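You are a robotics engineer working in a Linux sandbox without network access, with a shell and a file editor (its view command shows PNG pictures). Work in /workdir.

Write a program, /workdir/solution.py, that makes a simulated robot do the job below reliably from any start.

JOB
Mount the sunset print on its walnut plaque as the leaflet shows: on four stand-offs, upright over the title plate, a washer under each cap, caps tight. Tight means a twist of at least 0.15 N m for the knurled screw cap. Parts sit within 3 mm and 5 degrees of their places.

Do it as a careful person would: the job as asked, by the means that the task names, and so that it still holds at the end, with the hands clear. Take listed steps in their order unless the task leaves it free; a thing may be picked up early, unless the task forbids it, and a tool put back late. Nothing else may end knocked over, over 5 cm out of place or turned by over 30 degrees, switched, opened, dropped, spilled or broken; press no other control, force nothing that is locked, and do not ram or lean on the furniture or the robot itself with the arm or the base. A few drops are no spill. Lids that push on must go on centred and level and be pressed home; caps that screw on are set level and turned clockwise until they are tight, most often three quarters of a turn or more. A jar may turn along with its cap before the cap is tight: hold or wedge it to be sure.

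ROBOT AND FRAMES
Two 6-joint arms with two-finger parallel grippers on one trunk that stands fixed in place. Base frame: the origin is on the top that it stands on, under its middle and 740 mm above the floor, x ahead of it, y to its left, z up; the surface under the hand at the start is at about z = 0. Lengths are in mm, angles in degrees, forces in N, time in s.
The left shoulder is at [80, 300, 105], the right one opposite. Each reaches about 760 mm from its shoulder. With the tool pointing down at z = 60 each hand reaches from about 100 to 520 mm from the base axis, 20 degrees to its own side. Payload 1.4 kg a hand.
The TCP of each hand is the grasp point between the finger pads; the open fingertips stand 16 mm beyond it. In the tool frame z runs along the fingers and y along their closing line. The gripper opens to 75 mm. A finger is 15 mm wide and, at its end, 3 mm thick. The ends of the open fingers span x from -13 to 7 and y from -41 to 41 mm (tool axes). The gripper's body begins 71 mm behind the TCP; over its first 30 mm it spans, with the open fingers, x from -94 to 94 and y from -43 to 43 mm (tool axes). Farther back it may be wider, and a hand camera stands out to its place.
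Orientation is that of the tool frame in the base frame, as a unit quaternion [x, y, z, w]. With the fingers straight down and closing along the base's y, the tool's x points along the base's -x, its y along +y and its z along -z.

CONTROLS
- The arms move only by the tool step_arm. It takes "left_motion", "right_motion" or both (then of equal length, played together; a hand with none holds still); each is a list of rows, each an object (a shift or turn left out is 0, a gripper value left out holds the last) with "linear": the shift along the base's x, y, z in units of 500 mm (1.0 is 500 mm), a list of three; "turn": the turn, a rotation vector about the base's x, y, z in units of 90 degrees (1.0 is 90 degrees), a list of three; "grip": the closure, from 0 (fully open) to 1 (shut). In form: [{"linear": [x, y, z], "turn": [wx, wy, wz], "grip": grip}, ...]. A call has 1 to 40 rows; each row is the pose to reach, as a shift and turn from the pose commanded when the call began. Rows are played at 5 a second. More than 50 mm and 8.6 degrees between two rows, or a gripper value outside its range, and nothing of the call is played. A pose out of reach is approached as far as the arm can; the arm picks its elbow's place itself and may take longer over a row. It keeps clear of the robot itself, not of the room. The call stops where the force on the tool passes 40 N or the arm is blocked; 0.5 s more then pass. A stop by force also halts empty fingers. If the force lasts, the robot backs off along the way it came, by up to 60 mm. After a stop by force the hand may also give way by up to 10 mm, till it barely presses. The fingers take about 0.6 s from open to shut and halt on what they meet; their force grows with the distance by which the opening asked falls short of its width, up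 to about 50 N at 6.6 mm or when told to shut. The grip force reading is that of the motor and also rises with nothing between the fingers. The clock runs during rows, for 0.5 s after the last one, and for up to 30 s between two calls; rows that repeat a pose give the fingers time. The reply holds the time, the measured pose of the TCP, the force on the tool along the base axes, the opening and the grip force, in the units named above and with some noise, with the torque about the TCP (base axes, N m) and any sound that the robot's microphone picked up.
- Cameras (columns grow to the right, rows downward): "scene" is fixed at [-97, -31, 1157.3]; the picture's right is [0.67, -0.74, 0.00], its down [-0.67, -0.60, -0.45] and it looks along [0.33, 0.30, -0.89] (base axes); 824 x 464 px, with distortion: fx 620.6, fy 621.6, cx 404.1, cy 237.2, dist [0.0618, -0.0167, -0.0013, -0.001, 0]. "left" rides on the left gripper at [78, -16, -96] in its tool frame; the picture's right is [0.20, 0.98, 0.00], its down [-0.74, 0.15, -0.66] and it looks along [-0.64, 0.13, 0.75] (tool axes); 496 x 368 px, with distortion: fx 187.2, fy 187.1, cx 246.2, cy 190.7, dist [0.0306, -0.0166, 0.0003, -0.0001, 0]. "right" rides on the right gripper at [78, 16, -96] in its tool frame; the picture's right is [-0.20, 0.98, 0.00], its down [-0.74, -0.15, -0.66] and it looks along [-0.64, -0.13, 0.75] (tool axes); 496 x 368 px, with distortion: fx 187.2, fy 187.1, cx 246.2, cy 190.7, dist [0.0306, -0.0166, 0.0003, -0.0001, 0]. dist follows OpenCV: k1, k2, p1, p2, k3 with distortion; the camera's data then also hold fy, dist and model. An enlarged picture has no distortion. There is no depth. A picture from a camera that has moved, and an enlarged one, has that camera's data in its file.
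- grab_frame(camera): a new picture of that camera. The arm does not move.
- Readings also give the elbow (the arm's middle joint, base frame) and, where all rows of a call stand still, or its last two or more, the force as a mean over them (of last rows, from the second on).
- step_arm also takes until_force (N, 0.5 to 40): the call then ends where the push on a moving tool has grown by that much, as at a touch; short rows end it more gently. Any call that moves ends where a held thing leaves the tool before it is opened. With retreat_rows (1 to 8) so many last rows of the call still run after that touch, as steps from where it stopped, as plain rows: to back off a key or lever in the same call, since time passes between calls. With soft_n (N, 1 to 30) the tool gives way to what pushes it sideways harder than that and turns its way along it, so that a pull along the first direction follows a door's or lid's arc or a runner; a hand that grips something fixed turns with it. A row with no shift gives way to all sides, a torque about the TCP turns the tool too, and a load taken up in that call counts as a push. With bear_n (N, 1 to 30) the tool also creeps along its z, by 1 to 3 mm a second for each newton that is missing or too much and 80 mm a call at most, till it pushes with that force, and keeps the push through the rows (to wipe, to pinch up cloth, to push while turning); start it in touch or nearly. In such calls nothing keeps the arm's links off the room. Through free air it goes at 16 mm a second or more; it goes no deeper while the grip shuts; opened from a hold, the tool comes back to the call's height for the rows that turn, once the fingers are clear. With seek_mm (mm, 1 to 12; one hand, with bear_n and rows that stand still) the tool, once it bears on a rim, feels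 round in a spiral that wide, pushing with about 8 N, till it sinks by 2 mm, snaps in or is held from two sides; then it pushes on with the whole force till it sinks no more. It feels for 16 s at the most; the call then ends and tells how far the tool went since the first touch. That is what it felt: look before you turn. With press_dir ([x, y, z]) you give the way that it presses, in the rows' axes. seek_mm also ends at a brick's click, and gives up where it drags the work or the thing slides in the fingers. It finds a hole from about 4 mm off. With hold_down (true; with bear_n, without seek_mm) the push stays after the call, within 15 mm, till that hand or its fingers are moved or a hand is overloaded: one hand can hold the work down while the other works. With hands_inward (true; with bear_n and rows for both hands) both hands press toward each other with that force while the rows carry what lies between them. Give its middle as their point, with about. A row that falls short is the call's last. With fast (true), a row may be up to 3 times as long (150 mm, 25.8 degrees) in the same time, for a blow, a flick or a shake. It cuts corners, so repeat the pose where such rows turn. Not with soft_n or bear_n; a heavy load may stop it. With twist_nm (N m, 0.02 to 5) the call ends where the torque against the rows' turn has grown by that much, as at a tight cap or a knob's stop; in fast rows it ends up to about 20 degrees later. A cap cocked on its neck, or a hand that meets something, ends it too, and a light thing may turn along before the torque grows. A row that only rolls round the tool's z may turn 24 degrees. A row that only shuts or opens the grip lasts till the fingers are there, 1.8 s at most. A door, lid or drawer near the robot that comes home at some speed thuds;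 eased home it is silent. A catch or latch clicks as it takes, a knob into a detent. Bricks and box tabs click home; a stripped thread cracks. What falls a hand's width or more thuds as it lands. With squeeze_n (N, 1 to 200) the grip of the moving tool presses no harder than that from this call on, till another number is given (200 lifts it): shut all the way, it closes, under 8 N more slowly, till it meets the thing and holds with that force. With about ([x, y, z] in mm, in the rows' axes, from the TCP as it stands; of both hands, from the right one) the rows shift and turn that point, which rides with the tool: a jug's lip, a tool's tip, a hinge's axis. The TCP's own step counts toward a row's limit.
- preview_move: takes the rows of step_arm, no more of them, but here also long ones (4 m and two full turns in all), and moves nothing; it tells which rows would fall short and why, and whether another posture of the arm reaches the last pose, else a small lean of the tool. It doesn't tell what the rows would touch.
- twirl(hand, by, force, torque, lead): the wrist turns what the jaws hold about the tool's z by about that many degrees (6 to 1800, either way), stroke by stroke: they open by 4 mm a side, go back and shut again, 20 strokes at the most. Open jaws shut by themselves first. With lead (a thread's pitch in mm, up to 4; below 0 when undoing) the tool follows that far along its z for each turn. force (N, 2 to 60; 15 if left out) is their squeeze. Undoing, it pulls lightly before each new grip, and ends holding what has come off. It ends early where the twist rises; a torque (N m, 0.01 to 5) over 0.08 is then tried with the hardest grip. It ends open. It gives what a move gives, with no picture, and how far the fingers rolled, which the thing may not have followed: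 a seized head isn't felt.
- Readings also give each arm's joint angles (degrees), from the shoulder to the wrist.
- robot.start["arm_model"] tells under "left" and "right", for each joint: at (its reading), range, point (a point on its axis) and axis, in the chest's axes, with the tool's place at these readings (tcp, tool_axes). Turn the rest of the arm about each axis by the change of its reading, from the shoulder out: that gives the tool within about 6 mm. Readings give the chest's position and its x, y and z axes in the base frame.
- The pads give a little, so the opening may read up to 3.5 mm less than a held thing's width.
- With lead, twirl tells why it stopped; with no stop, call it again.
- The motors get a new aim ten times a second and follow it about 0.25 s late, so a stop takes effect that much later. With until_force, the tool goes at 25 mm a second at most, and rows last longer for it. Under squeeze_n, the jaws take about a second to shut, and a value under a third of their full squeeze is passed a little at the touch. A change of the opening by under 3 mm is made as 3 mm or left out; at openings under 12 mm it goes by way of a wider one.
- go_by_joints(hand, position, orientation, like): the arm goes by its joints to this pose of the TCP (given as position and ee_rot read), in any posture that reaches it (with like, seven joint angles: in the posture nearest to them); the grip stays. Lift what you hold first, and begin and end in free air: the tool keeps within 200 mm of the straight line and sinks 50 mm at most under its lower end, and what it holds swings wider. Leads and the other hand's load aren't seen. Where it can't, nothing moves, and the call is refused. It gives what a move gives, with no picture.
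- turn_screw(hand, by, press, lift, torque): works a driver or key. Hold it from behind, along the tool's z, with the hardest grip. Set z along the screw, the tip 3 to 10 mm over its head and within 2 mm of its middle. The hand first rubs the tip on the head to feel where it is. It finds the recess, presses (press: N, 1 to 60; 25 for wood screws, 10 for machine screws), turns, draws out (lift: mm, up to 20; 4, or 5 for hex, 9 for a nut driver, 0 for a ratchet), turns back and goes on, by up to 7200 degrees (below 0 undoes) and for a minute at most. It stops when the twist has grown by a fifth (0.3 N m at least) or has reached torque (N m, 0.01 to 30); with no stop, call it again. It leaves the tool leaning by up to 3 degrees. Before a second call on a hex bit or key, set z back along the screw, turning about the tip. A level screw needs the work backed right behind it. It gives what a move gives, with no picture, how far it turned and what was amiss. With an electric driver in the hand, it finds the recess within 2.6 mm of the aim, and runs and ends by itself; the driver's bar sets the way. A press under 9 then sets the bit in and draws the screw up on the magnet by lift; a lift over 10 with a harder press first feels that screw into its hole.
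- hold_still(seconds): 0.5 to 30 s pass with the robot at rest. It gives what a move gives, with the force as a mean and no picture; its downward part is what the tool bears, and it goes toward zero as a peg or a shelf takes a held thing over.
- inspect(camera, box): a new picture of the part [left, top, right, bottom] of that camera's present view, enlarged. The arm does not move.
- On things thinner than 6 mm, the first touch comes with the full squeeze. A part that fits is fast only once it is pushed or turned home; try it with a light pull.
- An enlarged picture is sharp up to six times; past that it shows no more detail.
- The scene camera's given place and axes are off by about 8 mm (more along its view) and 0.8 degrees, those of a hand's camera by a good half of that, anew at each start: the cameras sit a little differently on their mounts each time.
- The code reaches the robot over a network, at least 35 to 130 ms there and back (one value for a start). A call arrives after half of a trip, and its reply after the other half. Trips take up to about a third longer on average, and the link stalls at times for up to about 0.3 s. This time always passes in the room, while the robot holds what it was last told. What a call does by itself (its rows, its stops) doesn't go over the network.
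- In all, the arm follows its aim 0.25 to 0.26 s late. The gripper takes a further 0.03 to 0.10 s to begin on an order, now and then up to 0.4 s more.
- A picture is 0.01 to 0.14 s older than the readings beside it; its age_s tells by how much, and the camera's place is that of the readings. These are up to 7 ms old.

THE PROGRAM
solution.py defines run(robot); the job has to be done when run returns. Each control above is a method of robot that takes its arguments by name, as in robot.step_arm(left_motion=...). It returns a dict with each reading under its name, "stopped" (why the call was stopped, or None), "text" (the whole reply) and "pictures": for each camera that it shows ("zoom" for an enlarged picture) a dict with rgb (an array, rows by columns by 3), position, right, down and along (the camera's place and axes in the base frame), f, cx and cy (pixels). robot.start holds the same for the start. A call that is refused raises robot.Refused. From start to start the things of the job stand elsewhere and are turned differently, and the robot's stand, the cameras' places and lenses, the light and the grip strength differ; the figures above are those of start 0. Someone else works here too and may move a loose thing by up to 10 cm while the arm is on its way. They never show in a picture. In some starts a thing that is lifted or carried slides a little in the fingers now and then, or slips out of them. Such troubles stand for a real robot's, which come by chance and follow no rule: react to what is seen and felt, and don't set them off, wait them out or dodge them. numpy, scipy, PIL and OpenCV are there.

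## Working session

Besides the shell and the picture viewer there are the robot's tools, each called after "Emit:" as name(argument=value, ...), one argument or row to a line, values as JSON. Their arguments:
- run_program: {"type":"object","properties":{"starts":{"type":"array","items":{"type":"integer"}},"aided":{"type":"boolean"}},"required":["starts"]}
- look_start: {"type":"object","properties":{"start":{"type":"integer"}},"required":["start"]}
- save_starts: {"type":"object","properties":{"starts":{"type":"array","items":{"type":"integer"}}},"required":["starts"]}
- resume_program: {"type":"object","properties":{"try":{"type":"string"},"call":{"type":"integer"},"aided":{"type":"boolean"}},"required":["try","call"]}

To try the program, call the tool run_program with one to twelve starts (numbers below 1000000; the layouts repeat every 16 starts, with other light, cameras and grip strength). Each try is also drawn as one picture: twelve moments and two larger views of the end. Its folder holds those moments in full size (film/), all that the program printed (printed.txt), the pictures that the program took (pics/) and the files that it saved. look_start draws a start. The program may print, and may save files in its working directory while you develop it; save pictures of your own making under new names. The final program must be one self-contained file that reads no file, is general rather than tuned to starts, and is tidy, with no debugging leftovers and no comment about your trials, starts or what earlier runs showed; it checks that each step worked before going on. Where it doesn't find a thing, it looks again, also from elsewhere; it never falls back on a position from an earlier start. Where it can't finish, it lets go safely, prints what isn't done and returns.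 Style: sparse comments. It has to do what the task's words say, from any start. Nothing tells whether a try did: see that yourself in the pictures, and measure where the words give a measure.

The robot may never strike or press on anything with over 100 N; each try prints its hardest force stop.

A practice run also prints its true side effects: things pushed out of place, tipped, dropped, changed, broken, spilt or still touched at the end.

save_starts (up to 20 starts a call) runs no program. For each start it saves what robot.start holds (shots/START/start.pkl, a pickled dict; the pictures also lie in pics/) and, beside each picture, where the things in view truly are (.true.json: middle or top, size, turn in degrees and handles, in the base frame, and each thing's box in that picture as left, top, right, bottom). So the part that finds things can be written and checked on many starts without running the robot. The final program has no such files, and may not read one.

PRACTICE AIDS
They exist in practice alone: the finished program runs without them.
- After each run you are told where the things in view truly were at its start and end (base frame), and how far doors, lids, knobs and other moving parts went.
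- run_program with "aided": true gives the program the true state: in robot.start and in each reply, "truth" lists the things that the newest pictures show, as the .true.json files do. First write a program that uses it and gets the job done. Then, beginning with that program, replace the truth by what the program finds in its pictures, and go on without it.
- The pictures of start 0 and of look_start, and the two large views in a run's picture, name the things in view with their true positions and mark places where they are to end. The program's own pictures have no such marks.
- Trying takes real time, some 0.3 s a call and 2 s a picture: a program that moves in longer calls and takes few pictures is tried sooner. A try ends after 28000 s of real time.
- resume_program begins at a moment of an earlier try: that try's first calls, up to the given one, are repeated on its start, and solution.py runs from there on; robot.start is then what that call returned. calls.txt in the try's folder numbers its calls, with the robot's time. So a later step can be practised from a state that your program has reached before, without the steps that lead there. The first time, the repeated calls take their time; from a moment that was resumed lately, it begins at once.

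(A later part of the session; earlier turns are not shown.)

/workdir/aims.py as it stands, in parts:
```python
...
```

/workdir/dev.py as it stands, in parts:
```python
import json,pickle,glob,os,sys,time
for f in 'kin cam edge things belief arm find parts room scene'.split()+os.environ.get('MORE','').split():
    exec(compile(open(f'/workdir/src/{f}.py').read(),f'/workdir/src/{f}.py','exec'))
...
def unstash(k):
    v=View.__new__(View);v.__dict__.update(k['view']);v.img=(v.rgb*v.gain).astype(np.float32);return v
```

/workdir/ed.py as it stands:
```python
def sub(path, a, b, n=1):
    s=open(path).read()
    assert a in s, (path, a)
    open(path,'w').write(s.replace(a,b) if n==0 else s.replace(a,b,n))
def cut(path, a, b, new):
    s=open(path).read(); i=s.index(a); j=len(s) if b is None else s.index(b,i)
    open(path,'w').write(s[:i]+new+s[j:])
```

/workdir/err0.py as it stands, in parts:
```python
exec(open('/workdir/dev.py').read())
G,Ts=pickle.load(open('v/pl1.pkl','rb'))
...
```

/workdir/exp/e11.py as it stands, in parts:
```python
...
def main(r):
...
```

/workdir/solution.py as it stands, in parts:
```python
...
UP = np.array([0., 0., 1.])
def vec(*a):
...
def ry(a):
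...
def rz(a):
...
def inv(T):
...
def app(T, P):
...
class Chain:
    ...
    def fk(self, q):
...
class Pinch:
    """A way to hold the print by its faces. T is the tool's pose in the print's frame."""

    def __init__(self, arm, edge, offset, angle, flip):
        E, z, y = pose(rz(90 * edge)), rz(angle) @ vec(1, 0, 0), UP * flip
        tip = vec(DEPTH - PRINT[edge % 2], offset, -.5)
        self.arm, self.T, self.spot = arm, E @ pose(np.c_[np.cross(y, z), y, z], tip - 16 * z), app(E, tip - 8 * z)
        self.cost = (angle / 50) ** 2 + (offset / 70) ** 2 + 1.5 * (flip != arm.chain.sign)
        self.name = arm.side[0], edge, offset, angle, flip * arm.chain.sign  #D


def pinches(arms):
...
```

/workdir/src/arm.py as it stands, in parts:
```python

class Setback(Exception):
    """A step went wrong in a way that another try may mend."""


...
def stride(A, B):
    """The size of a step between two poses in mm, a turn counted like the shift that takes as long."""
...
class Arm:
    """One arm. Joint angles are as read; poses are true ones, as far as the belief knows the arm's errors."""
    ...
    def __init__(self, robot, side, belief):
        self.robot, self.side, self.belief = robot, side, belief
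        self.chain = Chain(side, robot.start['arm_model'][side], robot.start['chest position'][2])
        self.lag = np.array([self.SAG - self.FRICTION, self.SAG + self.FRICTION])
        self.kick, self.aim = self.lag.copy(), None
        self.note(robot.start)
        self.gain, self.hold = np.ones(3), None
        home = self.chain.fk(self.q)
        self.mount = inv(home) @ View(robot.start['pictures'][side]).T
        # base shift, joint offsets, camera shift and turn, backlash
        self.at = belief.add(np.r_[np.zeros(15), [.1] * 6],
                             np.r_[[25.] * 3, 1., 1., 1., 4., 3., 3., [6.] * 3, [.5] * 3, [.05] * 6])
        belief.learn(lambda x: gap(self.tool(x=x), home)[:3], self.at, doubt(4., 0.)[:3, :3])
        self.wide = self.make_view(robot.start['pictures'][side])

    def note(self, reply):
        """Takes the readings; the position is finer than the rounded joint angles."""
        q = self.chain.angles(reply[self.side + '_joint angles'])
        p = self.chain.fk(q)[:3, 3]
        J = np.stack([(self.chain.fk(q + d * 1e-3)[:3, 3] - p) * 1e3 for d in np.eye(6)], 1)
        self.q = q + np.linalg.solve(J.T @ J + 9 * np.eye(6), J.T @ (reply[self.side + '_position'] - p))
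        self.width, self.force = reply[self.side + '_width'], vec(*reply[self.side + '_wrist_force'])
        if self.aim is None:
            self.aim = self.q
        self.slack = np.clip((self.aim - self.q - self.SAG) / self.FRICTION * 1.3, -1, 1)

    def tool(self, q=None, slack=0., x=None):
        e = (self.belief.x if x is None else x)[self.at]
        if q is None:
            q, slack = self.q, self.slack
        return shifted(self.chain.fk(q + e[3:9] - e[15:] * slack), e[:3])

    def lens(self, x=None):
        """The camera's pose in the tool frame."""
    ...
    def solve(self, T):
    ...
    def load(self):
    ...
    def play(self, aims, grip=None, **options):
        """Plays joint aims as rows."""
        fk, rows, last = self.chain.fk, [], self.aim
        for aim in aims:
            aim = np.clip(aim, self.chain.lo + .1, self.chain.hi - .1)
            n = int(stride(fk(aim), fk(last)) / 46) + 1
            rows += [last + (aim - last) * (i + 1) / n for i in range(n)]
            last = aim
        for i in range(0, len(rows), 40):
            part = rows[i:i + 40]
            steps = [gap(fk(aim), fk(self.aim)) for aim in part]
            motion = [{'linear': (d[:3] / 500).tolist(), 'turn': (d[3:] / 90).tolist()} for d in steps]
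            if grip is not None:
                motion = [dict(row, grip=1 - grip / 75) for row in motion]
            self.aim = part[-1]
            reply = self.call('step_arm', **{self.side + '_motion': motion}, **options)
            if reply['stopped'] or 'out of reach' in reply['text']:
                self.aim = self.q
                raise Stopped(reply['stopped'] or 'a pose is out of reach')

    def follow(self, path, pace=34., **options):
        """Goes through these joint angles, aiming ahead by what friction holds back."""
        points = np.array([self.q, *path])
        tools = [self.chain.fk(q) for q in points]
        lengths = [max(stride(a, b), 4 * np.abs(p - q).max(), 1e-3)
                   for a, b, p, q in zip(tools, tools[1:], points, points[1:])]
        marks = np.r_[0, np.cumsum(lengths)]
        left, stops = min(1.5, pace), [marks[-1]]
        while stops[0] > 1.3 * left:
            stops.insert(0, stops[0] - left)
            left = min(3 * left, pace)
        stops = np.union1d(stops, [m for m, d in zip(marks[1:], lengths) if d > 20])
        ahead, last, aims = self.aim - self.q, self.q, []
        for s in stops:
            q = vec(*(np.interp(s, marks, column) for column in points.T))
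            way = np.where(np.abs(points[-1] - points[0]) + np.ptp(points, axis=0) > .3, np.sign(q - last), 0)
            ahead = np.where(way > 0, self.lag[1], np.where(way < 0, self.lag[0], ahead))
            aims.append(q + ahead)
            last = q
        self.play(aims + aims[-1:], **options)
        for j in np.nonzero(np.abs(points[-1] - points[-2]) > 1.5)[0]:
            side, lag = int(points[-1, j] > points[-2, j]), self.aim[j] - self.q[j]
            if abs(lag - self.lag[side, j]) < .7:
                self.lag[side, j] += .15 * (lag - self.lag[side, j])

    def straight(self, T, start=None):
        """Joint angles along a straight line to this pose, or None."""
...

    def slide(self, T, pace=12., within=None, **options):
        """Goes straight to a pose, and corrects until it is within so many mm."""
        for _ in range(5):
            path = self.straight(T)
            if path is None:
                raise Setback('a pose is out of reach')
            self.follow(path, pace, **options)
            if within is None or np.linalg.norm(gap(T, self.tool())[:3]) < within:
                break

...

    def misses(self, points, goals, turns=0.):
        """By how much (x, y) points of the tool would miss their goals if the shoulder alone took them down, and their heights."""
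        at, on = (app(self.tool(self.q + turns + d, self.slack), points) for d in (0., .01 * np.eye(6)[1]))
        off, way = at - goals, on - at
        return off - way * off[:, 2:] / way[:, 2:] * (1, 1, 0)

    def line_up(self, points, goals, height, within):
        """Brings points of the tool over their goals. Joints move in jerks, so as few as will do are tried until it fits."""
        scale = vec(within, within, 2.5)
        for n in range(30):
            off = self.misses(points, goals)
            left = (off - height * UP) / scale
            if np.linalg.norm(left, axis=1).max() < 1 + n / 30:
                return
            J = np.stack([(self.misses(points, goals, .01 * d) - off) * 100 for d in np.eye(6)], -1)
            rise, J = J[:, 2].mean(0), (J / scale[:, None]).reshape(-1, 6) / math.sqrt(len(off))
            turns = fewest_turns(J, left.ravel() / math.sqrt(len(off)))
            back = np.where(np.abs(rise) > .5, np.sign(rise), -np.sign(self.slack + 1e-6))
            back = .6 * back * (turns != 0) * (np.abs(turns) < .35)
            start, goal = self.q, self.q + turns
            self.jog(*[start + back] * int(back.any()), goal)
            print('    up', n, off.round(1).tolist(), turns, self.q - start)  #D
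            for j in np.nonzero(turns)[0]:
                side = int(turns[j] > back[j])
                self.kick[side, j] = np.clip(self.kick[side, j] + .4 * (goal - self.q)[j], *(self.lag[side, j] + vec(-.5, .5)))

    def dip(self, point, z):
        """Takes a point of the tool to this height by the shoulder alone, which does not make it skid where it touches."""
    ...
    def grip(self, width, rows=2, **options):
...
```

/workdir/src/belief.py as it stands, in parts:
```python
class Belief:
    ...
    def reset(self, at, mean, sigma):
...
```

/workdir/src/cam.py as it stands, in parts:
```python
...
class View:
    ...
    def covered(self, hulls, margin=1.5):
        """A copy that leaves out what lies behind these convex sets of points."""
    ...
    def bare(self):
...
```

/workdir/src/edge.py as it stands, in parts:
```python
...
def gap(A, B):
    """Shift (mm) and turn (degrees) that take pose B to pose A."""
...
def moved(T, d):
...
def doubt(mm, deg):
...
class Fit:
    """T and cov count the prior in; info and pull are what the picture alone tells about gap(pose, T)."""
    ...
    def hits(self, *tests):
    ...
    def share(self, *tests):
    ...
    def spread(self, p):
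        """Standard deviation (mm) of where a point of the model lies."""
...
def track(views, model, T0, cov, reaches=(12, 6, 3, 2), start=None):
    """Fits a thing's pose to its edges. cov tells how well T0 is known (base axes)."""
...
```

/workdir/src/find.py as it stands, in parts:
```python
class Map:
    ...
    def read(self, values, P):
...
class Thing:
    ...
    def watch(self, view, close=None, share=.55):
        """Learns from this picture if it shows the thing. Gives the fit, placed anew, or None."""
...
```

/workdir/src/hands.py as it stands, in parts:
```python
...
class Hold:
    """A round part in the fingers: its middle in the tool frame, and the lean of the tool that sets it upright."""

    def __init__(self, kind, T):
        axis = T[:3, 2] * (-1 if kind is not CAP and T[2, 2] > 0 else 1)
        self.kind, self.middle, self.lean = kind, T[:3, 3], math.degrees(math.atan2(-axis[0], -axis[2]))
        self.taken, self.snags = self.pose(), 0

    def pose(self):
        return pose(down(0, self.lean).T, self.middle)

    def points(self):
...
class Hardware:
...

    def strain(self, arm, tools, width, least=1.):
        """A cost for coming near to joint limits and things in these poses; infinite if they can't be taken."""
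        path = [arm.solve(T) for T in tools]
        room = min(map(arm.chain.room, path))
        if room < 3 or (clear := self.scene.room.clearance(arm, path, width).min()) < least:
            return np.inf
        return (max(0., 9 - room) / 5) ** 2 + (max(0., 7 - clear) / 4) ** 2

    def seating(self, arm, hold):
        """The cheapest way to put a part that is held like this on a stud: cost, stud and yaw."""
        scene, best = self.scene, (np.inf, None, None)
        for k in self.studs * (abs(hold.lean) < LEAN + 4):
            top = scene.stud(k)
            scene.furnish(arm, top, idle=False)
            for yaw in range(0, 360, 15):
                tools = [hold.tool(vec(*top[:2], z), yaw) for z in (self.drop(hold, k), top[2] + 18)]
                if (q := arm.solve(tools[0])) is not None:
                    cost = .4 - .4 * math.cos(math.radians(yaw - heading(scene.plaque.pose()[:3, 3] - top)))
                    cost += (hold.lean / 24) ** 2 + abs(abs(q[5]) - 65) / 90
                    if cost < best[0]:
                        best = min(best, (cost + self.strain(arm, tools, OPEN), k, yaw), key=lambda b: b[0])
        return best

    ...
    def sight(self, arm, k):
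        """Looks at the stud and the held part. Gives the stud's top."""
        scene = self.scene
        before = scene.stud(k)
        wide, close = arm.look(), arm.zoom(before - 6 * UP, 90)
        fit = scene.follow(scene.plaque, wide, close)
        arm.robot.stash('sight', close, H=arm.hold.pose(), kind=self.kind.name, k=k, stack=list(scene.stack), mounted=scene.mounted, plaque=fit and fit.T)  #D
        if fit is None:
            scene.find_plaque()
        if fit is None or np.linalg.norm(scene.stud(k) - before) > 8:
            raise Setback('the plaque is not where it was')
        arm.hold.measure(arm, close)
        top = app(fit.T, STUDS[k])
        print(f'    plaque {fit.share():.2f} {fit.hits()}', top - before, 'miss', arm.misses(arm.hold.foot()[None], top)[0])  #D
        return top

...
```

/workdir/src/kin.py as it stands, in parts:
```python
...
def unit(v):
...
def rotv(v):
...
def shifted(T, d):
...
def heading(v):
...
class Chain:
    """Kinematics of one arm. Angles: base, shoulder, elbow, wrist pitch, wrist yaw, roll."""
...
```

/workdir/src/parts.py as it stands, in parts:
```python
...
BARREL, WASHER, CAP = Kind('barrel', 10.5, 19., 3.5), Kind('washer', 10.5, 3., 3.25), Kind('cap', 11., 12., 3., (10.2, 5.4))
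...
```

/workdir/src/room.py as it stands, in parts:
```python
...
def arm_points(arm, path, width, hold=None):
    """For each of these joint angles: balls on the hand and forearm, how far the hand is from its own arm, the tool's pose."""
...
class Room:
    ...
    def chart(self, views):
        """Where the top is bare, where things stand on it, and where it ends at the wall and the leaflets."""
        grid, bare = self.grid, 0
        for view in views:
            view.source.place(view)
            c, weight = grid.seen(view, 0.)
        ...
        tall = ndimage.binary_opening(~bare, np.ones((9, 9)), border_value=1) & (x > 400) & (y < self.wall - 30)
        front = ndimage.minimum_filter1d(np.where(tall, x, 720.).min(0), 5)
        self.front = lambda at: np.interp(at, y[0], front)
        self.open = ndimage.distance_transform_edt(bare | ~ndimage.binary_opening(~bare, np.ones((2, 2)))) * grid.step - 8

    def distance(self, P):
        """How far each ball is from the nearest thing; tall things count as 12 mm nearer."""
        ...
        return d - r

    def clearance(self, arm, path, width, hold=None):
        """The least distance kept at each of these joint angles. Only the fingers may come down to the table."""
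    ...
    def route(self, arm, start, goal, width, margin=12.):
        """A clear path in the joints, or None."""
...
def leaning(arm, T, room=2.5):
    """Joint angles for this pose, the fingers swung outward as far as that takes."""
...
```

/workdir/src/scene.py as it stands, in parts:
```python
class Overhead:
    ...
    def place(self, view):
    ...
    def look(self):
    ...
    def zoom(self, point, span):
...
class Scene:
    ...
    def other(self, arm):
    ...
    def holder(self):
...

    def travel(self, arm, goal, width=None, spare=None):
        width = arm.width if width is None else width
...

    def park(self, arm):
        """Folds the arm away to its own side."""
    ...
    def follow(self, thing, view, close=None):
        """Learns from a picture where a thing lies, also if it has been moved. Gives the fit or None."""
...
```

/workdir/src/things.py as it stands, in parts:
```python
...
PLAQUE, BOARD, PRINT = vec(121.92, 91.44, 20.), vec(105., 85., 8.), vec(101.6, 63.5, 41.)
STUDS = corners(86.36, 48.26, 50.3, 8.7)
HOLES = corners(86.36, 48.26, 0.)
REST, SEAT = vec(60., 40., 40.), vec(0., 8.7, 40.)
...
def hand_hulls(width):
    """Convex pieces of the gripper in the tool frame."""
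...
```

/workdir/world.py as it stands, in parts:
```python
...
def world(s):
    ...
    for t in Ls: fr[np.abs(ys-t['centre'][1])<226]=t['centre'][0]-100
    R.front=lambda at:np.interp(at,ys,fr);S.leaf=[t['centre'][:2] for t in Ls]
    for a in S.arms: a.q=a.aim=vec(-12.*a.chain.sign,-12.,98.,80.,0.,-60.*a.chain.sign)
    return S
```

```bash
cd /workdir; python3 - <<'E'
from ed import *
A='src/arm.py'
sub(A,"        self.kick, self.aim = self.lag.copy(), None\n        self.note(robot.start)\n        self.gain, self.hold = np.ones(3), None\n",
"        self.kick, self.aim, self.gain, self.hold = self.lag.copy(), None, np.ones(3), None\n        self.note(robot.start)\n")
sub(A,"(self.aim - self.q - self.SAG) / self.FRICTION","(self.aim - self.q - self.SAG - self.droop(self.q)) / self.FRICTION")
sub(A,"    def tool(self, q=None",'''    def droop(self, q):
        """What must be added to the joints' aims to carry the load."""
        if not self.hold:
            return 0.
        z = [app(self.chain.fk(q + d), self.hold.pose()[:3, 3])[2] for d in np.r_[np.zeros((1, 6)), np.eye(6)]]
        return self.hold.weight * (z[1:] - z[0])

    def tool(self, q=None''')
sub(A,"ahead, last, aims = self.aim - self.q, self.q, []","ahead, last, aims = self.aim - self.q - self.droop(self.q), self.q, []")
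sub(A,"aims.append(q + ahead)","aims.append(q + ahead + self.droop(q))")
sub(A,"        for j in np.nonzero(np.abs(points[-1] - points[-2]) > 1.5)[0]:","        for j in np.nonzero((np.abs(points[-1] - points[-2]) > 1.5) & (self.hold is None))[0]:")
cut(A,'    def slide(self','    def misses','''    def slide(self, T, pace=12., within=None):
        """Goes straight to a pose, and corrects until it is within so many mm."""
        path = self.straight(T)
        if path is None:
            raise Setback('a pose is out of reach')
        self.follow(path, pace)
        self.kick = self.lag.copy()
        for _ in range(5 * (within is not None)):
            turns = path[-1] - self.q
            if np.linalg.norm(gap(T, self.tool())[:3]) < within or np.abs(turns).max() < .2:
                break
            self.adjust(turns * (np.abs(turns) >= .2))

    def jog(self, *goals):
        """Turns some joints a little, step after step; the others are left to their friction."""
        aims, aim, q = [], self.aim, self.q
        for goal in goals:
            aim = np.where(goal == q, aim, goal + self.droop(goal) + np.where(goal > q, self.kick[1], self.kick[0]))
            aims, q = aims + [aim] * 3, goal
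        self.play(aims)

    def adjust(self, turns, back=np.zeros(6)):
        """Turns joints, some after a step back, and learns by how much they fall short."""
        goal = self.q + turns
        self.jog(*[self.q + back] * int(back.any()), goal)
        for j in np.nonzero(turns)[0]:
            side = int(turns[j] > back[j])
            self.kick[side, j] = np.clip(self.kick[side, j] + .55 * (goal - self.q)[j], *(self.lag[side, j] + vec(-1.2, 1.2)))

''')
cut(A,"            back = .6 * back","    def dip",'''            start = self.q  #D
            self.adjust(turns, .6 * back * (turns != 0) * (np.abs(turns) < .35))
            if VERBOSE: print('      up', n, off.round(1).tolist(), turns, self.q - start)  #D
        print('    line_up gave up', off)  #D

''')
sub(A,'class Setback','VERBOSE = False  #D\nclass Setback')
sub('src/hands.py','''sets it upright."""
''','''sets it upright."""
    weight = .02
''')
cut('src/hands.py','    def strain','    def seating','')
s=open('src/hands.py').read().replace('self.strain(','scene.strain(');open('src/hands.py','w').write(s)
sub('src/scene.py','    def travel(','''    def strain(self, arm, tools, width, least=1.):
        """A cost for coming near to joint limits and things in these poses; infinite if they can't be taken."""
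        path = []
        for T in tools:
            path.append(arm.solve(T))
            if arm.chain.room(path[-1]) < 3:
                return np.inf
        room, clear = min(map(arm.chain.room, path)), self.room.clearance(arm, path, width).min()
        return np.inf if clear < least else (max(0., 9 - room) / 5) ** 2 + (max(0., 7 - clear) / 4) ** 2

    def travel(''')
E
cat > src/sheet.py <<'E'


DEPTH, GAP, TILTS = 17., 22., (3., 6., 10., 14., 18., 24., 30.)
SHEET = vec(*((x, y, z) for x in np.linspace(-1, 1, 7) * PRINT[0] for y in np.linspace(-1, 1, 5) * PRINT[1] for z in (-1, 0)))


class Pinch:
    """A way to hold the print by its faces. T is the tool's pose in the print's frame."""

    def __init__(self, arm, edge, offset, angle, flip):
        E, z, y = pose(rz(90 * edge)), rz(angle) @ vec(1, 0, 0), UP * flip
        tip = vec(DEPTH - PRINT[edge % 2], offset, -.5)
        self.arm, self.T, self.spot = arm, E @ pose(np.c_[np.cross(y, z), y, z], tip - 16 * z), app(E, tip - 8 * z)
        self.cost, self.snags = (angle / 50) ** 2 + (offset / 70) ** 2 + 1.5 * (flip != arm.chain.sign), 0
        self.name = arm.side[0], edge, offset, angle, flip * arm.chain.sign  #D


class Sheet:
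    """The print in the fingers. T is its pose in the tool frame."""
    weight, kind = .11, None

    def __init__(self, pinch, T):
        self.pinch, self.T, self.snags = pinch, T, 0

    def pose(self):
        return self.T

    def points(self):
        return app(self.T, SHEET)


class Lie:
    """The print at P on a support of some size, over whose far edge it tips when lifted at a spot."""

    def __init__(self, P, support=None, size=HOLES[2]):
        self.P, self.support, self.size = P, P if support is None else support, size

    def hinge(self, spot):
        """That edge, as a pose with x away from the spot; None if the print would tip over a corner."""
        middle = app(inv(self.support), self.P[:3, 3])
        way = (middle - app(inv(self.support) @ self.P, spot))[:2]
        reach = (np.sign(way) * self.size[:2] - middle[:2]) / (way + 1e-9)
        k = int(np.where(reach > 0, reach, np.inf).argmin())
        if abs(middle[:2] + way * reach[k])[1 - k] > self.size[1 - k] - 8:
            return None
        return self.support @ pose(rz(90 * k + 180 * (way[k] < 0))) @ pose(p=(self.size[k], 0, middle[2] - 1))

    def stations(self, H, tilt, T, spot):
        """Tool poses: holding the tipped print, round the edge of the lying one, and drawn back from that."""
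        tipped, normal = H @ pose(ry(tilt)) @ inv(H) @ self.P, self.P[:3, 2]
        held = tipped @ T
        flat = shifted(held, app(self.P, spot) - app(tipped, spot))
        return held, flat, shifted(flat, -27 * unit(flat[:3, 2] - normal * (normal @ flat[:3, 2])))


class Mounting:
    """Brings the print from its rest onto the studs."""
    YAWS = np.arange(0., 360., 15.)

    def __init__(self, scene):
        self.scene, self.lie, self.table = scene, None, None
        self.pinches = [Pinch(arm, edge, offset, angle, flip) for arm in scene.arms for edge in range(4)
                        for offset in ((-55, -28, 0, 28, 55) if edge % 2 else (-20, 0, 20))
                        for angle in range(-60, 61, 15) for flip in (1, -1)]

    def step(self):
        """Does what comes next. Tells whether the print is mounted."""
        arm = self.scene.holder()
        if arm is None:
            self.take()
        elif self.then is None:
            self.hang(arm)
        else:
            self.lay_back(arm, self.then)
        return self.scene.mounted is not None

    def on_studs(self, z=47., plaque=None):
        return Lie((self.scene.plaque.pose() if plaque is None else plaque) @ pose(p=vec(*SEAT[:2], z)))

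    def on_rest(self, yaw):
        rest = self.scene.rest
        return Lie(pose(rz(yaw), rest[:3, 3] + PRINT[2] * UP), rest, REST)

    def lying(self):
        return self.lie or Lie(self.scene.print.pose(), self.scene.rest, REST)

    def furnish(self, arm):
        scene = self.scene
        scene.furnish(arm, idle=False)
        scene.room.blocks = [block for block in scene.room.blocks if block[1] is not PRINT]

    def effort(self, pinch, lie, scale=16.):
        """The cost of making or giving up this pinch, and the tilt that it takes."""
        H, best = lie.hinge(pinch.spot), (np.inf, None)
        if H is None or np.linalg.norm(app(lie.P @ pinch.T, Chain.HAND) - pinch.arm.chain.base) > 620:
            return best
        for tilt in TILTS:
            if (tilt / scale) ** 2 < best[0]:
                held, flat, back = lie.stations(H, tilt, pinch.T, pinch.spot)
                tools = flat, back, held, moved(flat, gap(back, flat) / 2), shifted(held, 25 * UP), shifted(back, 25 * UP)
                best = min(best, ((tilt / scale) ** 2 + self.scene.strain(pinch.arm, tools, GAP, 2.5), tilt), key=lambda b: b[0])
        return best

    def efforts(self, lie, scale=16.):
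        out = []
        for arm in self.scene.arms:
            self.furnish(arm)
            out += [self.effort(pinch, lie, scale)[0] for pinch in self.pinches if pinch.arm is arm]
        return np.array(out)

    def plan(self):
        """The best pinch, and the yaw at which to lay the print back on its rest for another one, if any."""
        own = vec(*(pinch.cost + 2 * pinch.snags for pinch in self.pinches))
        start, end = own + self.efforts(self.lying()), self.efforts(self.on_studs(), 12.)
        rest, yaws = end, [None] * len(end)
        if (start + end).min() > 6:
            if self.table is None:
                self.table = np.array([self.efforts(self.on_rest(yaw)) for yaw in self.YAWS])
            for _ in range(3):
                again = 2 + self.table + (self.table + own + rest).min(1)[:, None]
                rest = np.minimum(end, again.min(0))
            yaws = [None if e <= r else yaw for e, r, yaw in zip(end, rest, self.YAWS[again.argmin(0)])]
        best = int((start + rest).argmin())
        print('print plan', self.pinches[best].name, yaws[best], f'{own[best]:.1f} {start[best]:.1f} {end[best]:.1f} {rest[best]:.1f}')  #D
        if not np.isfinite((start + rest)[best]):
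            raise Setback('the print cannot be grasped where it lies')
        return self.pinches[best], yaws[best]

    def poses(self, pinch, lie, T, scale=16.):
        self.furnish(pinch.arm)
        tilt = self.effort(pinch, lie, scale)[1]
        if tilt is None:
            raise Setback('there is no room to hold the print there')
        return tilt, lie.stations(lie.hinge(pinch.spot), tilt, T, pinch.spot)

    def take(self):
        scene = self.scene
        pinch, self.then = self.plan()
        arm, pinch.snags = pinch.arm, pinch.snags + 1
        scene.park(scene.other(arm))
        tilt, (held, flat, back) = self.poses(pinch, self.lying(), pinch.T)
        scene.travel(arm, leaning(arm, shifted(back, 45 * UP)), GAP)
        if self.lie is None:
            before = scene.print.pose()
            fit = scene.follow(scene.print, arm.look())
            print('  print seen', fit and (fit.share(), gap(fit.T, before)))  #D
            if fit is None or stride(fit.T, before) > 12:
                self.find()
                raise Setback('the print is not where it was')
            held, flat, back = self.lying().stations(self.lying().hinge(pinch.spot), tilt, pinch.T, pinch.spot)
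        arm.slide(back, within=2.)
        arm.slide(flat, within=2.)
        self.retreat = arm, back
        arm.slide(held, within=3.)
        arm.grip(0., 7, squeeze_n=200)
        print(f'  shut {arm.width:.1f} tilt {tilt}', gap(arm.tool(), held), arm.force)  #D
        arm.hold, self.retreat = Sheet(pinch, inv(pinch.T)), None
        if scene.print in scene.things:
            scene.things.remove(scene.print)
        arm.slide(shifted(arm.tool(), 30 * UP))
        self.measure(arm, None)
        pinch.snags -= 1

    def views(self, arm, P, plaque):
        """Pictures of the print near P from the hand and from overhead. If asked, they are tied together by the plaque."""
        scene = self.scene
        wide = arm.look()
        far = scene.overhead.zoom(scene.plaque.pose()[:3, 3] + 30 * UP if plaque else P[:3, 3], 420)
        seen = None
        if plaque:
            hide = [app(P, SHEET * (1.04, 1.06, 1.))]
            fits = [scene.plaque.watch(view.covered(hide), share=.5) for view in (far, wide)]
            print('    plaque', [fit and (round(fit.share(), 2), int(fit.hits())) for fit in fits])  #D
            if not any(fits):
                scene.find_plaque()
                raise Setback('the plaque is not where it was')
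            seen = scene.plaque.pose()
            for view, fit in zip((far, wide), fits):
                view.source.place(view)
                if fit:
                    view.T = seen @ inv(fit.T) @ fit.view.T
        tool = wide.T @ inv(arm.lens())
        return [wide.bare().covered([app(tool, hull) for hull in hand_hulls(arm.width)]), far], tool, seen

    def measure(self, arm, plaque=True):
        """Finds how the print sits in the fingers. Gives the plaque's pose as the arm would have it."""
        hold = arm.hold
        views, tool, seen = self.views(arm, arm.tool() @ hold.T, plaque)
        P, spot = tool @ hold.T, app(tool @ hold.T, hold.pinch.spot)
        fit = None
        for turn in (0., 6., -6., 14., -14.):
            start = pose(p=spot) @ pose(rotv(turn * P[:3, 2])) @ pose(p=-spot) @ P
            tried = track(views, print_model, P, doubt((3., 3., 2.), (1., 1., 2.)) * (1 + turn ** 2 / 4), (20, 10, 5, 3, 2), start)
            fit = tried if fit is None or tried.hits() > fit.hits() else fit
            if fit.share() > .65:
                break
        print(f'    sheet {fit.share():.2f} {fit.hits()}', gap(fit.T, P), f'{fit.spread(HOLES[2]):.2f}')  #D
        for view in views: arm.robot.stash('sheet', view, keep=True, P=fit.T, plaque=seen, stack=list(self.scene.stack))  #D
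        if fit.share() < .4:
            arm.hold = None
            self.find()
            raise Setback('the print is not in the fingers')
        hold.T = inv(tool) @ fit.T
        return None if seen is None else arm.tool() @ inv(tool) @ seen

    def carry(self, arm, T):
        goal = next((q for h in (35, 25, 15) if arm.chain.room(q := arm.solve(shifted(T, h * UP))) > 1), None)
        if goal is None:
            raise Setback('a pose is out of reach')
        self.scene.travel(arm, goal)

    def let_go(self, arm, flat, back):
        arm.hold, self.retreat = None, (arm, back)
        arm.grip(GAP, 3)
        arm.slide(flat, 5., within=2.5)

    def draw_back(self):
        (arm, back), self.retreat = self.retreat, None
        arm.slide(back, 8.)
        arm.follow([leaning(arm, shifted(back, 45 * UP))], 20.)

    def lay_back(self, arm, yaw):
        scene, lie = self.scene, self.on_rest(yaw)
        tilt, (held, flat, back) = self.poses(arm.hold.pinch, lie, inv(arm.hold.T))
        self.carry(arm, held)
        arm.slide(shifted(held, 10 * UP), within=3.)
        arm.slide(held, 6.)
        self.let_go(arm, flat, back)
        self.lie = None
        scene.belief.reset(scene.print.at, (*lie.P[:2, 3], yaw), (4., 4., 3.))
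        scene.things.append(scene.print)
        self.draw_back()
        scene.follow(scene.print, arm.look())
        print('  laid back', gap(scene.print.pose(), lie.P))  #D

    def hang(self, arm):
        """Threads the tipped print on the two far studs, then lowers its near edge."""
        scene, hold, pinch = self.scene, arm.hold, arm.hold.pinch
        tilt, _ = self.poses(pinch, self.on_studs(), pinch.T, 12.)
        level = self.on_studs()
        far = np.abs(app(inv(level.hinge(pinch.spot)) @ level.P, HOLES)[:, 0]) < 1

        def stations(z, plaque=None):
            lie = self.on_studs(z, plaque)
            return lie.stations(lie.hinge(pinch.spot), tilt, inv(hold.T), pinch.spot)

        def holes():
            return app(hold.T, HOLES[far] - .5 * UP)

        top = STUDS[0, 2]
        self.carry(arm, stations(top)[0])
        plaque = self.measure(arm)
        for trial in (0., 0., 1.5, -1.5):
            aside = trial * level.hinge(pinch.spot)[:3, 0]
            arm.slide(stations(top + 8, plaque)[0], within=3.)
            for _ in range(3):
                arm.line_up(holes(), app(plaque, STUDS[far]) + aside, 7., .7)
                plaque = self.measure(arm)
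                off = arm.misses(holes(), app(plaque, STUDS[far]) + aside)
                print('    off', off.round(1).tolist())  #D
                if np.linalg.norm(off[:, :2], axis=1).max() < 1.:
                    break
            arm.dip(holes().mean(0), top - 7.)
            plaque = self.measure(arm)
            off = app(arm.tool(), holes()) - app(plaque, STUDS[far])
            print('  dip', off.round(1).tolist(), arm.aim - arm.q, arm.force)  #D
            if off[:, 2].max() < -2.:
                break
            arm.dip(holes().mean(0), top + 8.)
        else:
            raise Setback('the print does not go on the studs')
        _, flat, back = stations(47., plaque)
        self.let_go(arm, flat, back)
        for _ in range(4):
            P = self.seated(arm, ~far)
            if scene.mounted is not None:
                break
            aside = (app(scene.plaque.pose(), STUDS) - app(P, HOLES))[~far].mean(0) * (1, 1, 0)
            arm.slide(shifted(flat, 19 * UP), 6.)
            flat, back = (shifted(T, np.clip(aside, -4, 4)) for T in (flat, back))
            arm.slide(shifted(flat, 19 * UP), within=1.)
            arm.slide(flat, 5.)
        self.lie, self.retreat = Lie(P), (arm, back)
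        self.draw_back()

    def seated(self, arm, near):
        """Finds the print on the studs, and notes it as mounted if it lies on the stand-offs."""
        fits, P = [], self.on_studs(SEAT[2]).P
        views, _, plaque = self.views(arm, P, True)
        for rise in (0., 11.3):
            axis = unit(np.cross(HOLES[near].mean(0), UP))
            start = P @ pose(rotv(axis * math.degrees(rise / np.linalg.norm(2 * HOLES[near].mean(0)))), UP * rise / 2)
            fits.append(track(views, print_model, start, doubt((1.5, 1.5, 1.), (1., 1., 1.5)), (10, 5, 3, 2)))
        fit = max(fits, key=Fit.hits)
        holes = app(inv(plaque) @ fit.T, HOLES) - STUDS
        print('  seated?', [(round(f.share(), 2), int(f.hits())) for f in fits], holes.round(1).tolist())  #D
        for view in views: arm.robot.stash('seated', view, keep=True, P=fit.T, plaque=plaque, stack=list(self.scene.stack))  #D
        if fit.share() > .5 and holes[:, 2].max() < -6 and np.abs(holes[:, :2]).max() < 2.5:
            d = gap(inv(plaque) @ fit.T, pose(p=SEAT))
            self.scene.mounted = moved(pose(p=SEAT), np.clip(d, -.8, .8) * (1, 1, 0, 0, 0, .6))
            self.scene.stack = [SEAT[2]] * 4
        return fit.T

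    def find(self):
        raise NotImplementedError
E
cat > exp/base.py <<'E'


import pickle,time,traceback,os,io,sys,glob
np.set_printoptions(precision=2,suppress=True,linewidth=170)
class Log:
    def __init__(s,robot):
        s.r=robot; s.log=[]; s.start=robot.start; s.Refused=robot.Refused; s.tag=None; s.truth={}; s.keep=[]
        s.log.append(dict(name='start',args={},out={k:v for k,v in robot.start.items() if k!='pictures'},tag=None)); s.first=0
    def __getattr__(s,n):
        def f(**k):
            try: o=getattr(s.r,n)(**k)
            except s.Refused as e:
                s.log.append(dict(name=n,args=k,out=None,tag=str(e)));print('  ! refused',e);raise
            for t in o.get('truth') or []: s.truth[(t['name'],tuple(t['centre']))]=t
            s.log.append(dict(name=n,args=k,out={a:b for a,b in o.items() if a!='pictures'},tag=s.tag))
            if o['stopped'] or 'out of reach' in o['text']: print('  !',s.n(),n,o['stopped'],[l[:200] for l in o['text'].split('\n') if 'reach' in l])
            for l in o['text'].split('\n'):
                if 'sound' in l or 'heard' in l: print('  ~',s.n(),l[:150])
            return o
        return f
    def n(s): return s.first+len(s.log)-1
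    def stash(s,tag,v,keep=False,**k):
        if not keep: v.source.place(v)
        d={a:b for a,b in v.__dict__.items() if a not in('source','img','rgb','open')}
        d['jpg']=cv2.imencode('.png',v.rgb)[1];d['mask']=cv2.imencode('.png',v.open.astype(np.uint8))[1]
        s.keep.append(dict(tag=tag,view=d,lens=v.source.lens() if hasattr(v.source,'lens') else None,call=s.n(),**k))
    def save(s):
        pickle.dump(s.log,open('log.pkl','wb'));pickle.dump((s.keep,list(s.truth.values())),open('keep.pkl','wb'))
    def names(s): return {id(v):k for k,v in globals().items() if isinstance(v,(type,Kind,type(run))) and getattr(v,'__module__',None)==run.__module__ or k in('PRINT','UP')}
    def checkpoint(s,tag,state):
        names=s.names()
        class P(pickle.Pickler):
            def persistent_id(_,o):
                if o is s: return 'robot'
                return names.get(id(o))
        S=state[0] if isinstance(state,tuple) else state
        with open(f'ck_{s.n()}_{tag}.pkl','wb') as f: P(f).dump(state)
        print(f'== {tag} call {s.n()} clock {s.log[-1]["out"].get("clock")} cpu {time.process_time():.0f}')
    def restore(s,path):
        class U(pickle.Unpickler):
            def persistent_load(_,k): return s if k=='robot' else globals()[k]
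        s.first=int(os.path.basename(path).split('_')[1])
        return U(open(path,'rb')).load()
real_run=globals().get('run')
def run(robot):
    r=Log(robot)
    try: main(r)
    finally: r.save()
def show(tag,o): print('>>',tag,'|',' / '.join(l for l in o['text'].split('\n') if not l.startswith(('right_','chest','left_elbow','left_joint','left_ee','left_pos')))[:500])
E
python3 - <<'E'
from ed import *
sub('/workdir/src/room.py',"""        front = ndimage.minimum_filter1d(np.where(tall, x, 720.).min(0), 5)
        self.front = lambda at: np.interp(at, y[0], front)
""","""        self.fronts = ndimage.minimum_filter1d(np.where(tall, x, 720.).min(0), 5)
""")
sub('/workdir/src/room.py',"    def distance(self","""    def front(self, y):
        return np.interp(y, self.grid.xy[0, :, 1], self.fronts)

    def distance(self""")
sub('/workdir/world.py',"R.front=lambda at:np.interp(at,ys,fr);","R.fronts=fr;")
sub('/workdir/world.py',"vec(-12.*a.chain.sign,-12.,98.,80.,0.,-60.*a.chain.sign)","vec(-75.*a.chain.sign,-6.,106.,76.,0.,-60.*a.chain.sign)")
sub('/workdir/dev.py',"v.img=(v.rgb*v.gain)","v.rgb=cv2.imdecode(v.jpg,1);v.open=cv2.imdecode(v.mask,0).astype(np.float32);v.img=(v.rgb*v.gain)")
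sub('/workdir/dev.py',"room scene'","room scene hands sheet'")
E
cat > t.py <<'E'
exec(open('dev.py').read());exec(open('world.py').read())
for s in map(int,sys.argv[1:]):
    S=world(s);S.rest=shifted(S.print.pose(),-41*UP);t=time.time();S.stack=[39.]*4
    S.parts=[p for p in S.parts if p.kind is not BARREL]
    M=Mounting(S);print('--',s)
    for n in range(4):
        try: p,then=M.plan()
        except Setback as e: print(e);break
        arm=p.arm;t1,(held,flat,back)=M.poses(p,M.lying(),p.T);S.furnish(arm)
        r0=S.room.route(arm,arm.q,leaning(arm,shifted(back,45*UP)),GAP)
        lie=M.on_studs(50.3) if then is None else M.on_rest(then)
        t2,(h2,f2,b2)=M.poses(p,M.on_studs() if then is None else lie,p.T,12. if then is None else 16.)
        arm.hold=Sheet(p,inv(p.T));S.things.remove(S.print);S.furnish(arm)
        qa=arm.solve(shifted(held,30*UP));qb=next(q for h in (38,28,18) if arm.chain.room(q:=arm.solve(shifted(h2,h*UP)))>1)
        r=S.room.route(arm,qa,qb,0.)
        print('   tilts',t1,t2,'route',r0 and len(r0),r and len(r),S.room.clearance(arm,[qa,qb],0.,arm.hold),f'{time.time()-t:.0f}s')
        arm.hold=None;S.things.append(S.print)
        if then is None: break
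        S.belief.x[S.print.at[2]]=then
E
(python3 t.py 0 1 2 3 4 5 6 7 > /tmp/a.txt 2>&1 &  python3 t.py 8 9 10 11 12 13 14 15 > /tmp/b.txt 2>&1; wait); cat /tmp/a.txt /tmp/b.txt
```

```text
-- 0
print plan ('l', 1, 28, 0, 1.0) None 0.2 0.8 0.9 0.9
   tilts 10.0 10.0 route 1 1 [31.43 31.02] 2s
-- 1
print plan ('l', 1, 28, 15, 1.0) 300.0 0.2 1.3 inf 8.6
   tilts 14.0 14.0 route 1 2 [31.36 36.59] 23s
print plan ('l', 0, 0, 60, 1.0) None 1.4 1.8 3.6 3.6
   tilts 10.0 18.0 route 1 1 [29.07 30.23] 26s
-- 2
print plan ('r', 2, -20, -30, 1.0) None 0.4 1.9 1.8 1.8
   tilts 18.0 14.0 route 1 1 [-15.16  31.64] 4s
-- 3
print plan ('l', 1, -55, 30, 1.0) 330.0 1.0 2.5 inf 9.5
   tilts 14.0 18.0 route 2 2 [31.36 35.32] 22s
print plan ('l', 0, -20, 45, 1.0) None 0.9 3.1 2.4 2.4
   tilts 18.0 14.0 route 1 1 [28.24 31.64] 23s
-- 4
print plan ('r', 2, -20, 0, 1.0) None 0.1 0.5 2.3 2.3
   tilts 10.0 18.0 route 3 1 [25.18 30.95] 4s
-- 5
print plan ('l', 1, 0, -15, -1.0) None 1.6 2.6 2.3 2.3
   tilts 14.0 18.0 route 1 3 [31.36 30.95] 3s
-- 6
print plan ('l', 1, 0, 15, 1.0) None 0.1 1.1 0.8 0.8
   tilts 14.0 10.0 route 1 3 [31.36 32.16] 2s
-- 7
print plan ('l', 1, 55, 0, 1.0) None 0.6 4.7 4.4 4.4
   tilts 30.0 24.0 route 1 2 [25.18 29.61] 18s
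-- 8
print plan ('l', 1, 55, 15, 1.0) None 0.7 1.8 1.2 1.2
   tilts 14.0 10.0 route 1 1 [31.36 32.16] 2s
-- 9
print plan ('l', 2, 0, 15, -1.0) 195.0 1.6 2.9 inf 11.7
   tilts 18.0 10.0 route 1 4 [27.95 37.94] 17s
print plan ('l', 2, 20, 30, 1.0) 165.0 0.4 0.8 inf 7.9
   tilts 10.0 10.0 route 2 2 [29.94 36.91] 20s
print plan ('l', 2, 20, 60, 1.0) None 1.5 1.9 3.6 3.6
   tilts 10.0 18.0 route 2 3 [29.03 30.95] 23s
-- 10
print plan ('l', 1, 28, -15, 1.0) None 0.2 1.2 1.5 1.5
   tilts 14.0 14.0 route 1 1 [31.36 30.59] 2s
-- 11
print plan ('l', 2, 20, -30, 1.0) 210.0 0.4 5.0 inf 14.3
   tilts 30.0 10.0 route 2 2 [26.39 36.94] 20s
print plan ('l', 2, -20, 15, 1.0) 165.0 0.2 2.4 inf 9.4
   tilts 24.0 10.0 route 1 2 [26.36 38.31] 22s
print plan ('l', 2, 20, 60, 1.0) 120.0 1.5 2.8 inf 4.1
   tilts 18.0 10.0 route 2 2 [30.15 36.93] 24s
print plan ('l', 3, 55, 0, 1.0) None 0.6 1.0 0.7 0.7
   tilts 10.0 10.0 route 2 3 [29.08 19.  ] 27s
-- 12
print plan ('l', 1, 55, 0, 1.0) None 0.6 1.3 0.7 0.7
   tilts 10.0 10.0 route 2 2 [31.43 28.97] 2s
-- 13
print plan ('r', 2, 20, 0, 1.0) None 0.1 2.4 2.2 2.2
   tilts 18.0 18.0 route 3 1 [27.95 30.95] 4s
-- 14
print plan ('l', 2, 0, 15, -1.0) 195.0 1.6 3.9 inf 3.6
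   tilts 24.0 10.0 route 1 4 [27.16 38.68] 24s
print plan ('l', 2, 0, 0, 1.0) None 0.0 0.4 0.7 0.7
   tilts 10.0 10.0 route 1 1 [30.68 32.16] 26s
-- 15
print plan ('r', 2, -20, -15, 1.0) None 0.2 4.6 1.6 1.6
   tilts 30.0 14.0 route 2 1 [14.63 31.64] 41s
```

```bash
cd /workdir; wc -l src/*.py
cat > t.py <<'E'
exec(open('dev.py').read());exec(open('world.py').read())
for s in range(16):
    S=world(s);f=lambda t:np.r_[t.pose()[:2,3],heading(t.pose()[:3,0])].round().tolist();print(s,'plaque',f(S.plaque),'print',f(S.print),'board',f(S.board))
S.furnish(S.left)
for q in ((75,-6,106,76,0,60),(100,-6,106,76,0,60),(75,-20,100,80,0,60),(75,-20,70,80,0,60),(75,-30,60,80,0,60)):
    q=vec(*q);P,own,T=arm_points(S.left,[q],40.);print(q,T[0,:3,3],own,(P[0,:,:3]+P[0,:,3:]).max(0),(P[0,:,:3]-P[0,:,3:]).min(0))
E
python3 t.py; python3 tile.py 3 $(for s in 1 4 6 8 10 11; do echo shots/$s/pics/*scene.png; done)
```

```text
  245 src/arm.py
   51 src/belief.py
   89 src/cam.py
  134 src/edge.py
  150 src/find.py
  271 src/hands.py
  123 src/kin.py
  133 src/parts.py
  146 src/room.py
  210 src/scene.py
  305 src/sheet.py
  164 src/things.py
 2021 total
0 plaque [299.0, 420.0, -91.0] print [376.0, 707.0, -85.0] board [338.0, 162.0, -79.0]
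1 plaque [270.0, 391.0, -67.0] print [385.0, 696.0, -103.0] board [323.0, 110.0, -90.0]
2 plaque [314.0, 90.0, -90.0] print [243.0, 412.0, -51.0] board [323.0, -190.0, -90.0]
3 plaque [188.0, 568.0, -7.0] print [212.0, 795.0, -89.0] board [312.0, 323.0, -89.0]
4 plaque [222.0, 14.0, -100.0] print [252.0, 292.0, -63.0] board [323.0, -290.0, -90.0]
5 plaque [314.0, 430.0, 10.0] print [383.0, 711.0, -59.0] board [0.0, 0.0, 0.0]
6 plaque [312.0, 536.0, -106.0] print [325.0, 828.0, -48.0] board [273.0, 260.0, -90.0]
7 plaque [288.0, 215.0, -170.0] print [309.0, 486.0, -58.0] board [0.0, 0.0, 0.0]
8 plaque [282.0, 424.0, -93.0] print [286.0, 710.0, -102.0] board [323.0, 110.0, -90.0]
9 plaque [271.0, 398.0, 110.0] print [281.0, 694.0, -81.0] board [323.0, 110.0, -90.0]
10 plaque [316.0, 379.0, -89.0] print [418.0, 680.0, -68.0] board [361.0, 94.0, -107.0]
11 plaque [285.0, 409.0, 88.0] print [353.0, 668.0, -109.0] board [316.0, 127.0, -88.0]
12 plaque [277.0, 417.0, -90.0] print [227.0, 706.0, -60.0] board [310.0, 111.0, -84.0]
13 plaque [319.0, 104.0, -87.0] print [340.0, 356.0, -97.0] board [323.0, -190.0, -90.0]
14 plaque [303.0, 537.0, -172.0] print [280.0, 812.0, -73.0] board [262.0, 257.0, -91.0]
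15 plaque [293.0, 110.0, -80.0] print [245.0, 374.0, -83.0] board [328.0, -187.0, -90.0]
[ 75.  -6. 106.  76.   0.  60.] [ 85.03 540.64 142.85] [118.05] [181.91 599.48 428.1 ] [ -5.87 315.44 125.32]
[100.  -6. 106.  76.   0.  60.] [-19.01 528.67 142.85] [118.05] [ 88.39 611.54 428.1 ] [-84.82 316.49 125.32]
[ 75. -20. 100.  80.   0.  60.] [ 80.67 524.38 221.38] [115.41] [171.72 560.25 498.71] [-16.47 249.85 198.65]
[ 75. -20.  70.  80.   0.  60.] [ 87.58 550.15 385.21] [115.41] [168.88 577.43 600.52] [-17.5  230.11 357.68]
[ 75. -30.  60.  80.   0.  60.] [ 68.96 480.66 472.95] [115.41] [145.68 504.89 619.81] [-37.21 170.85 356.17]
```

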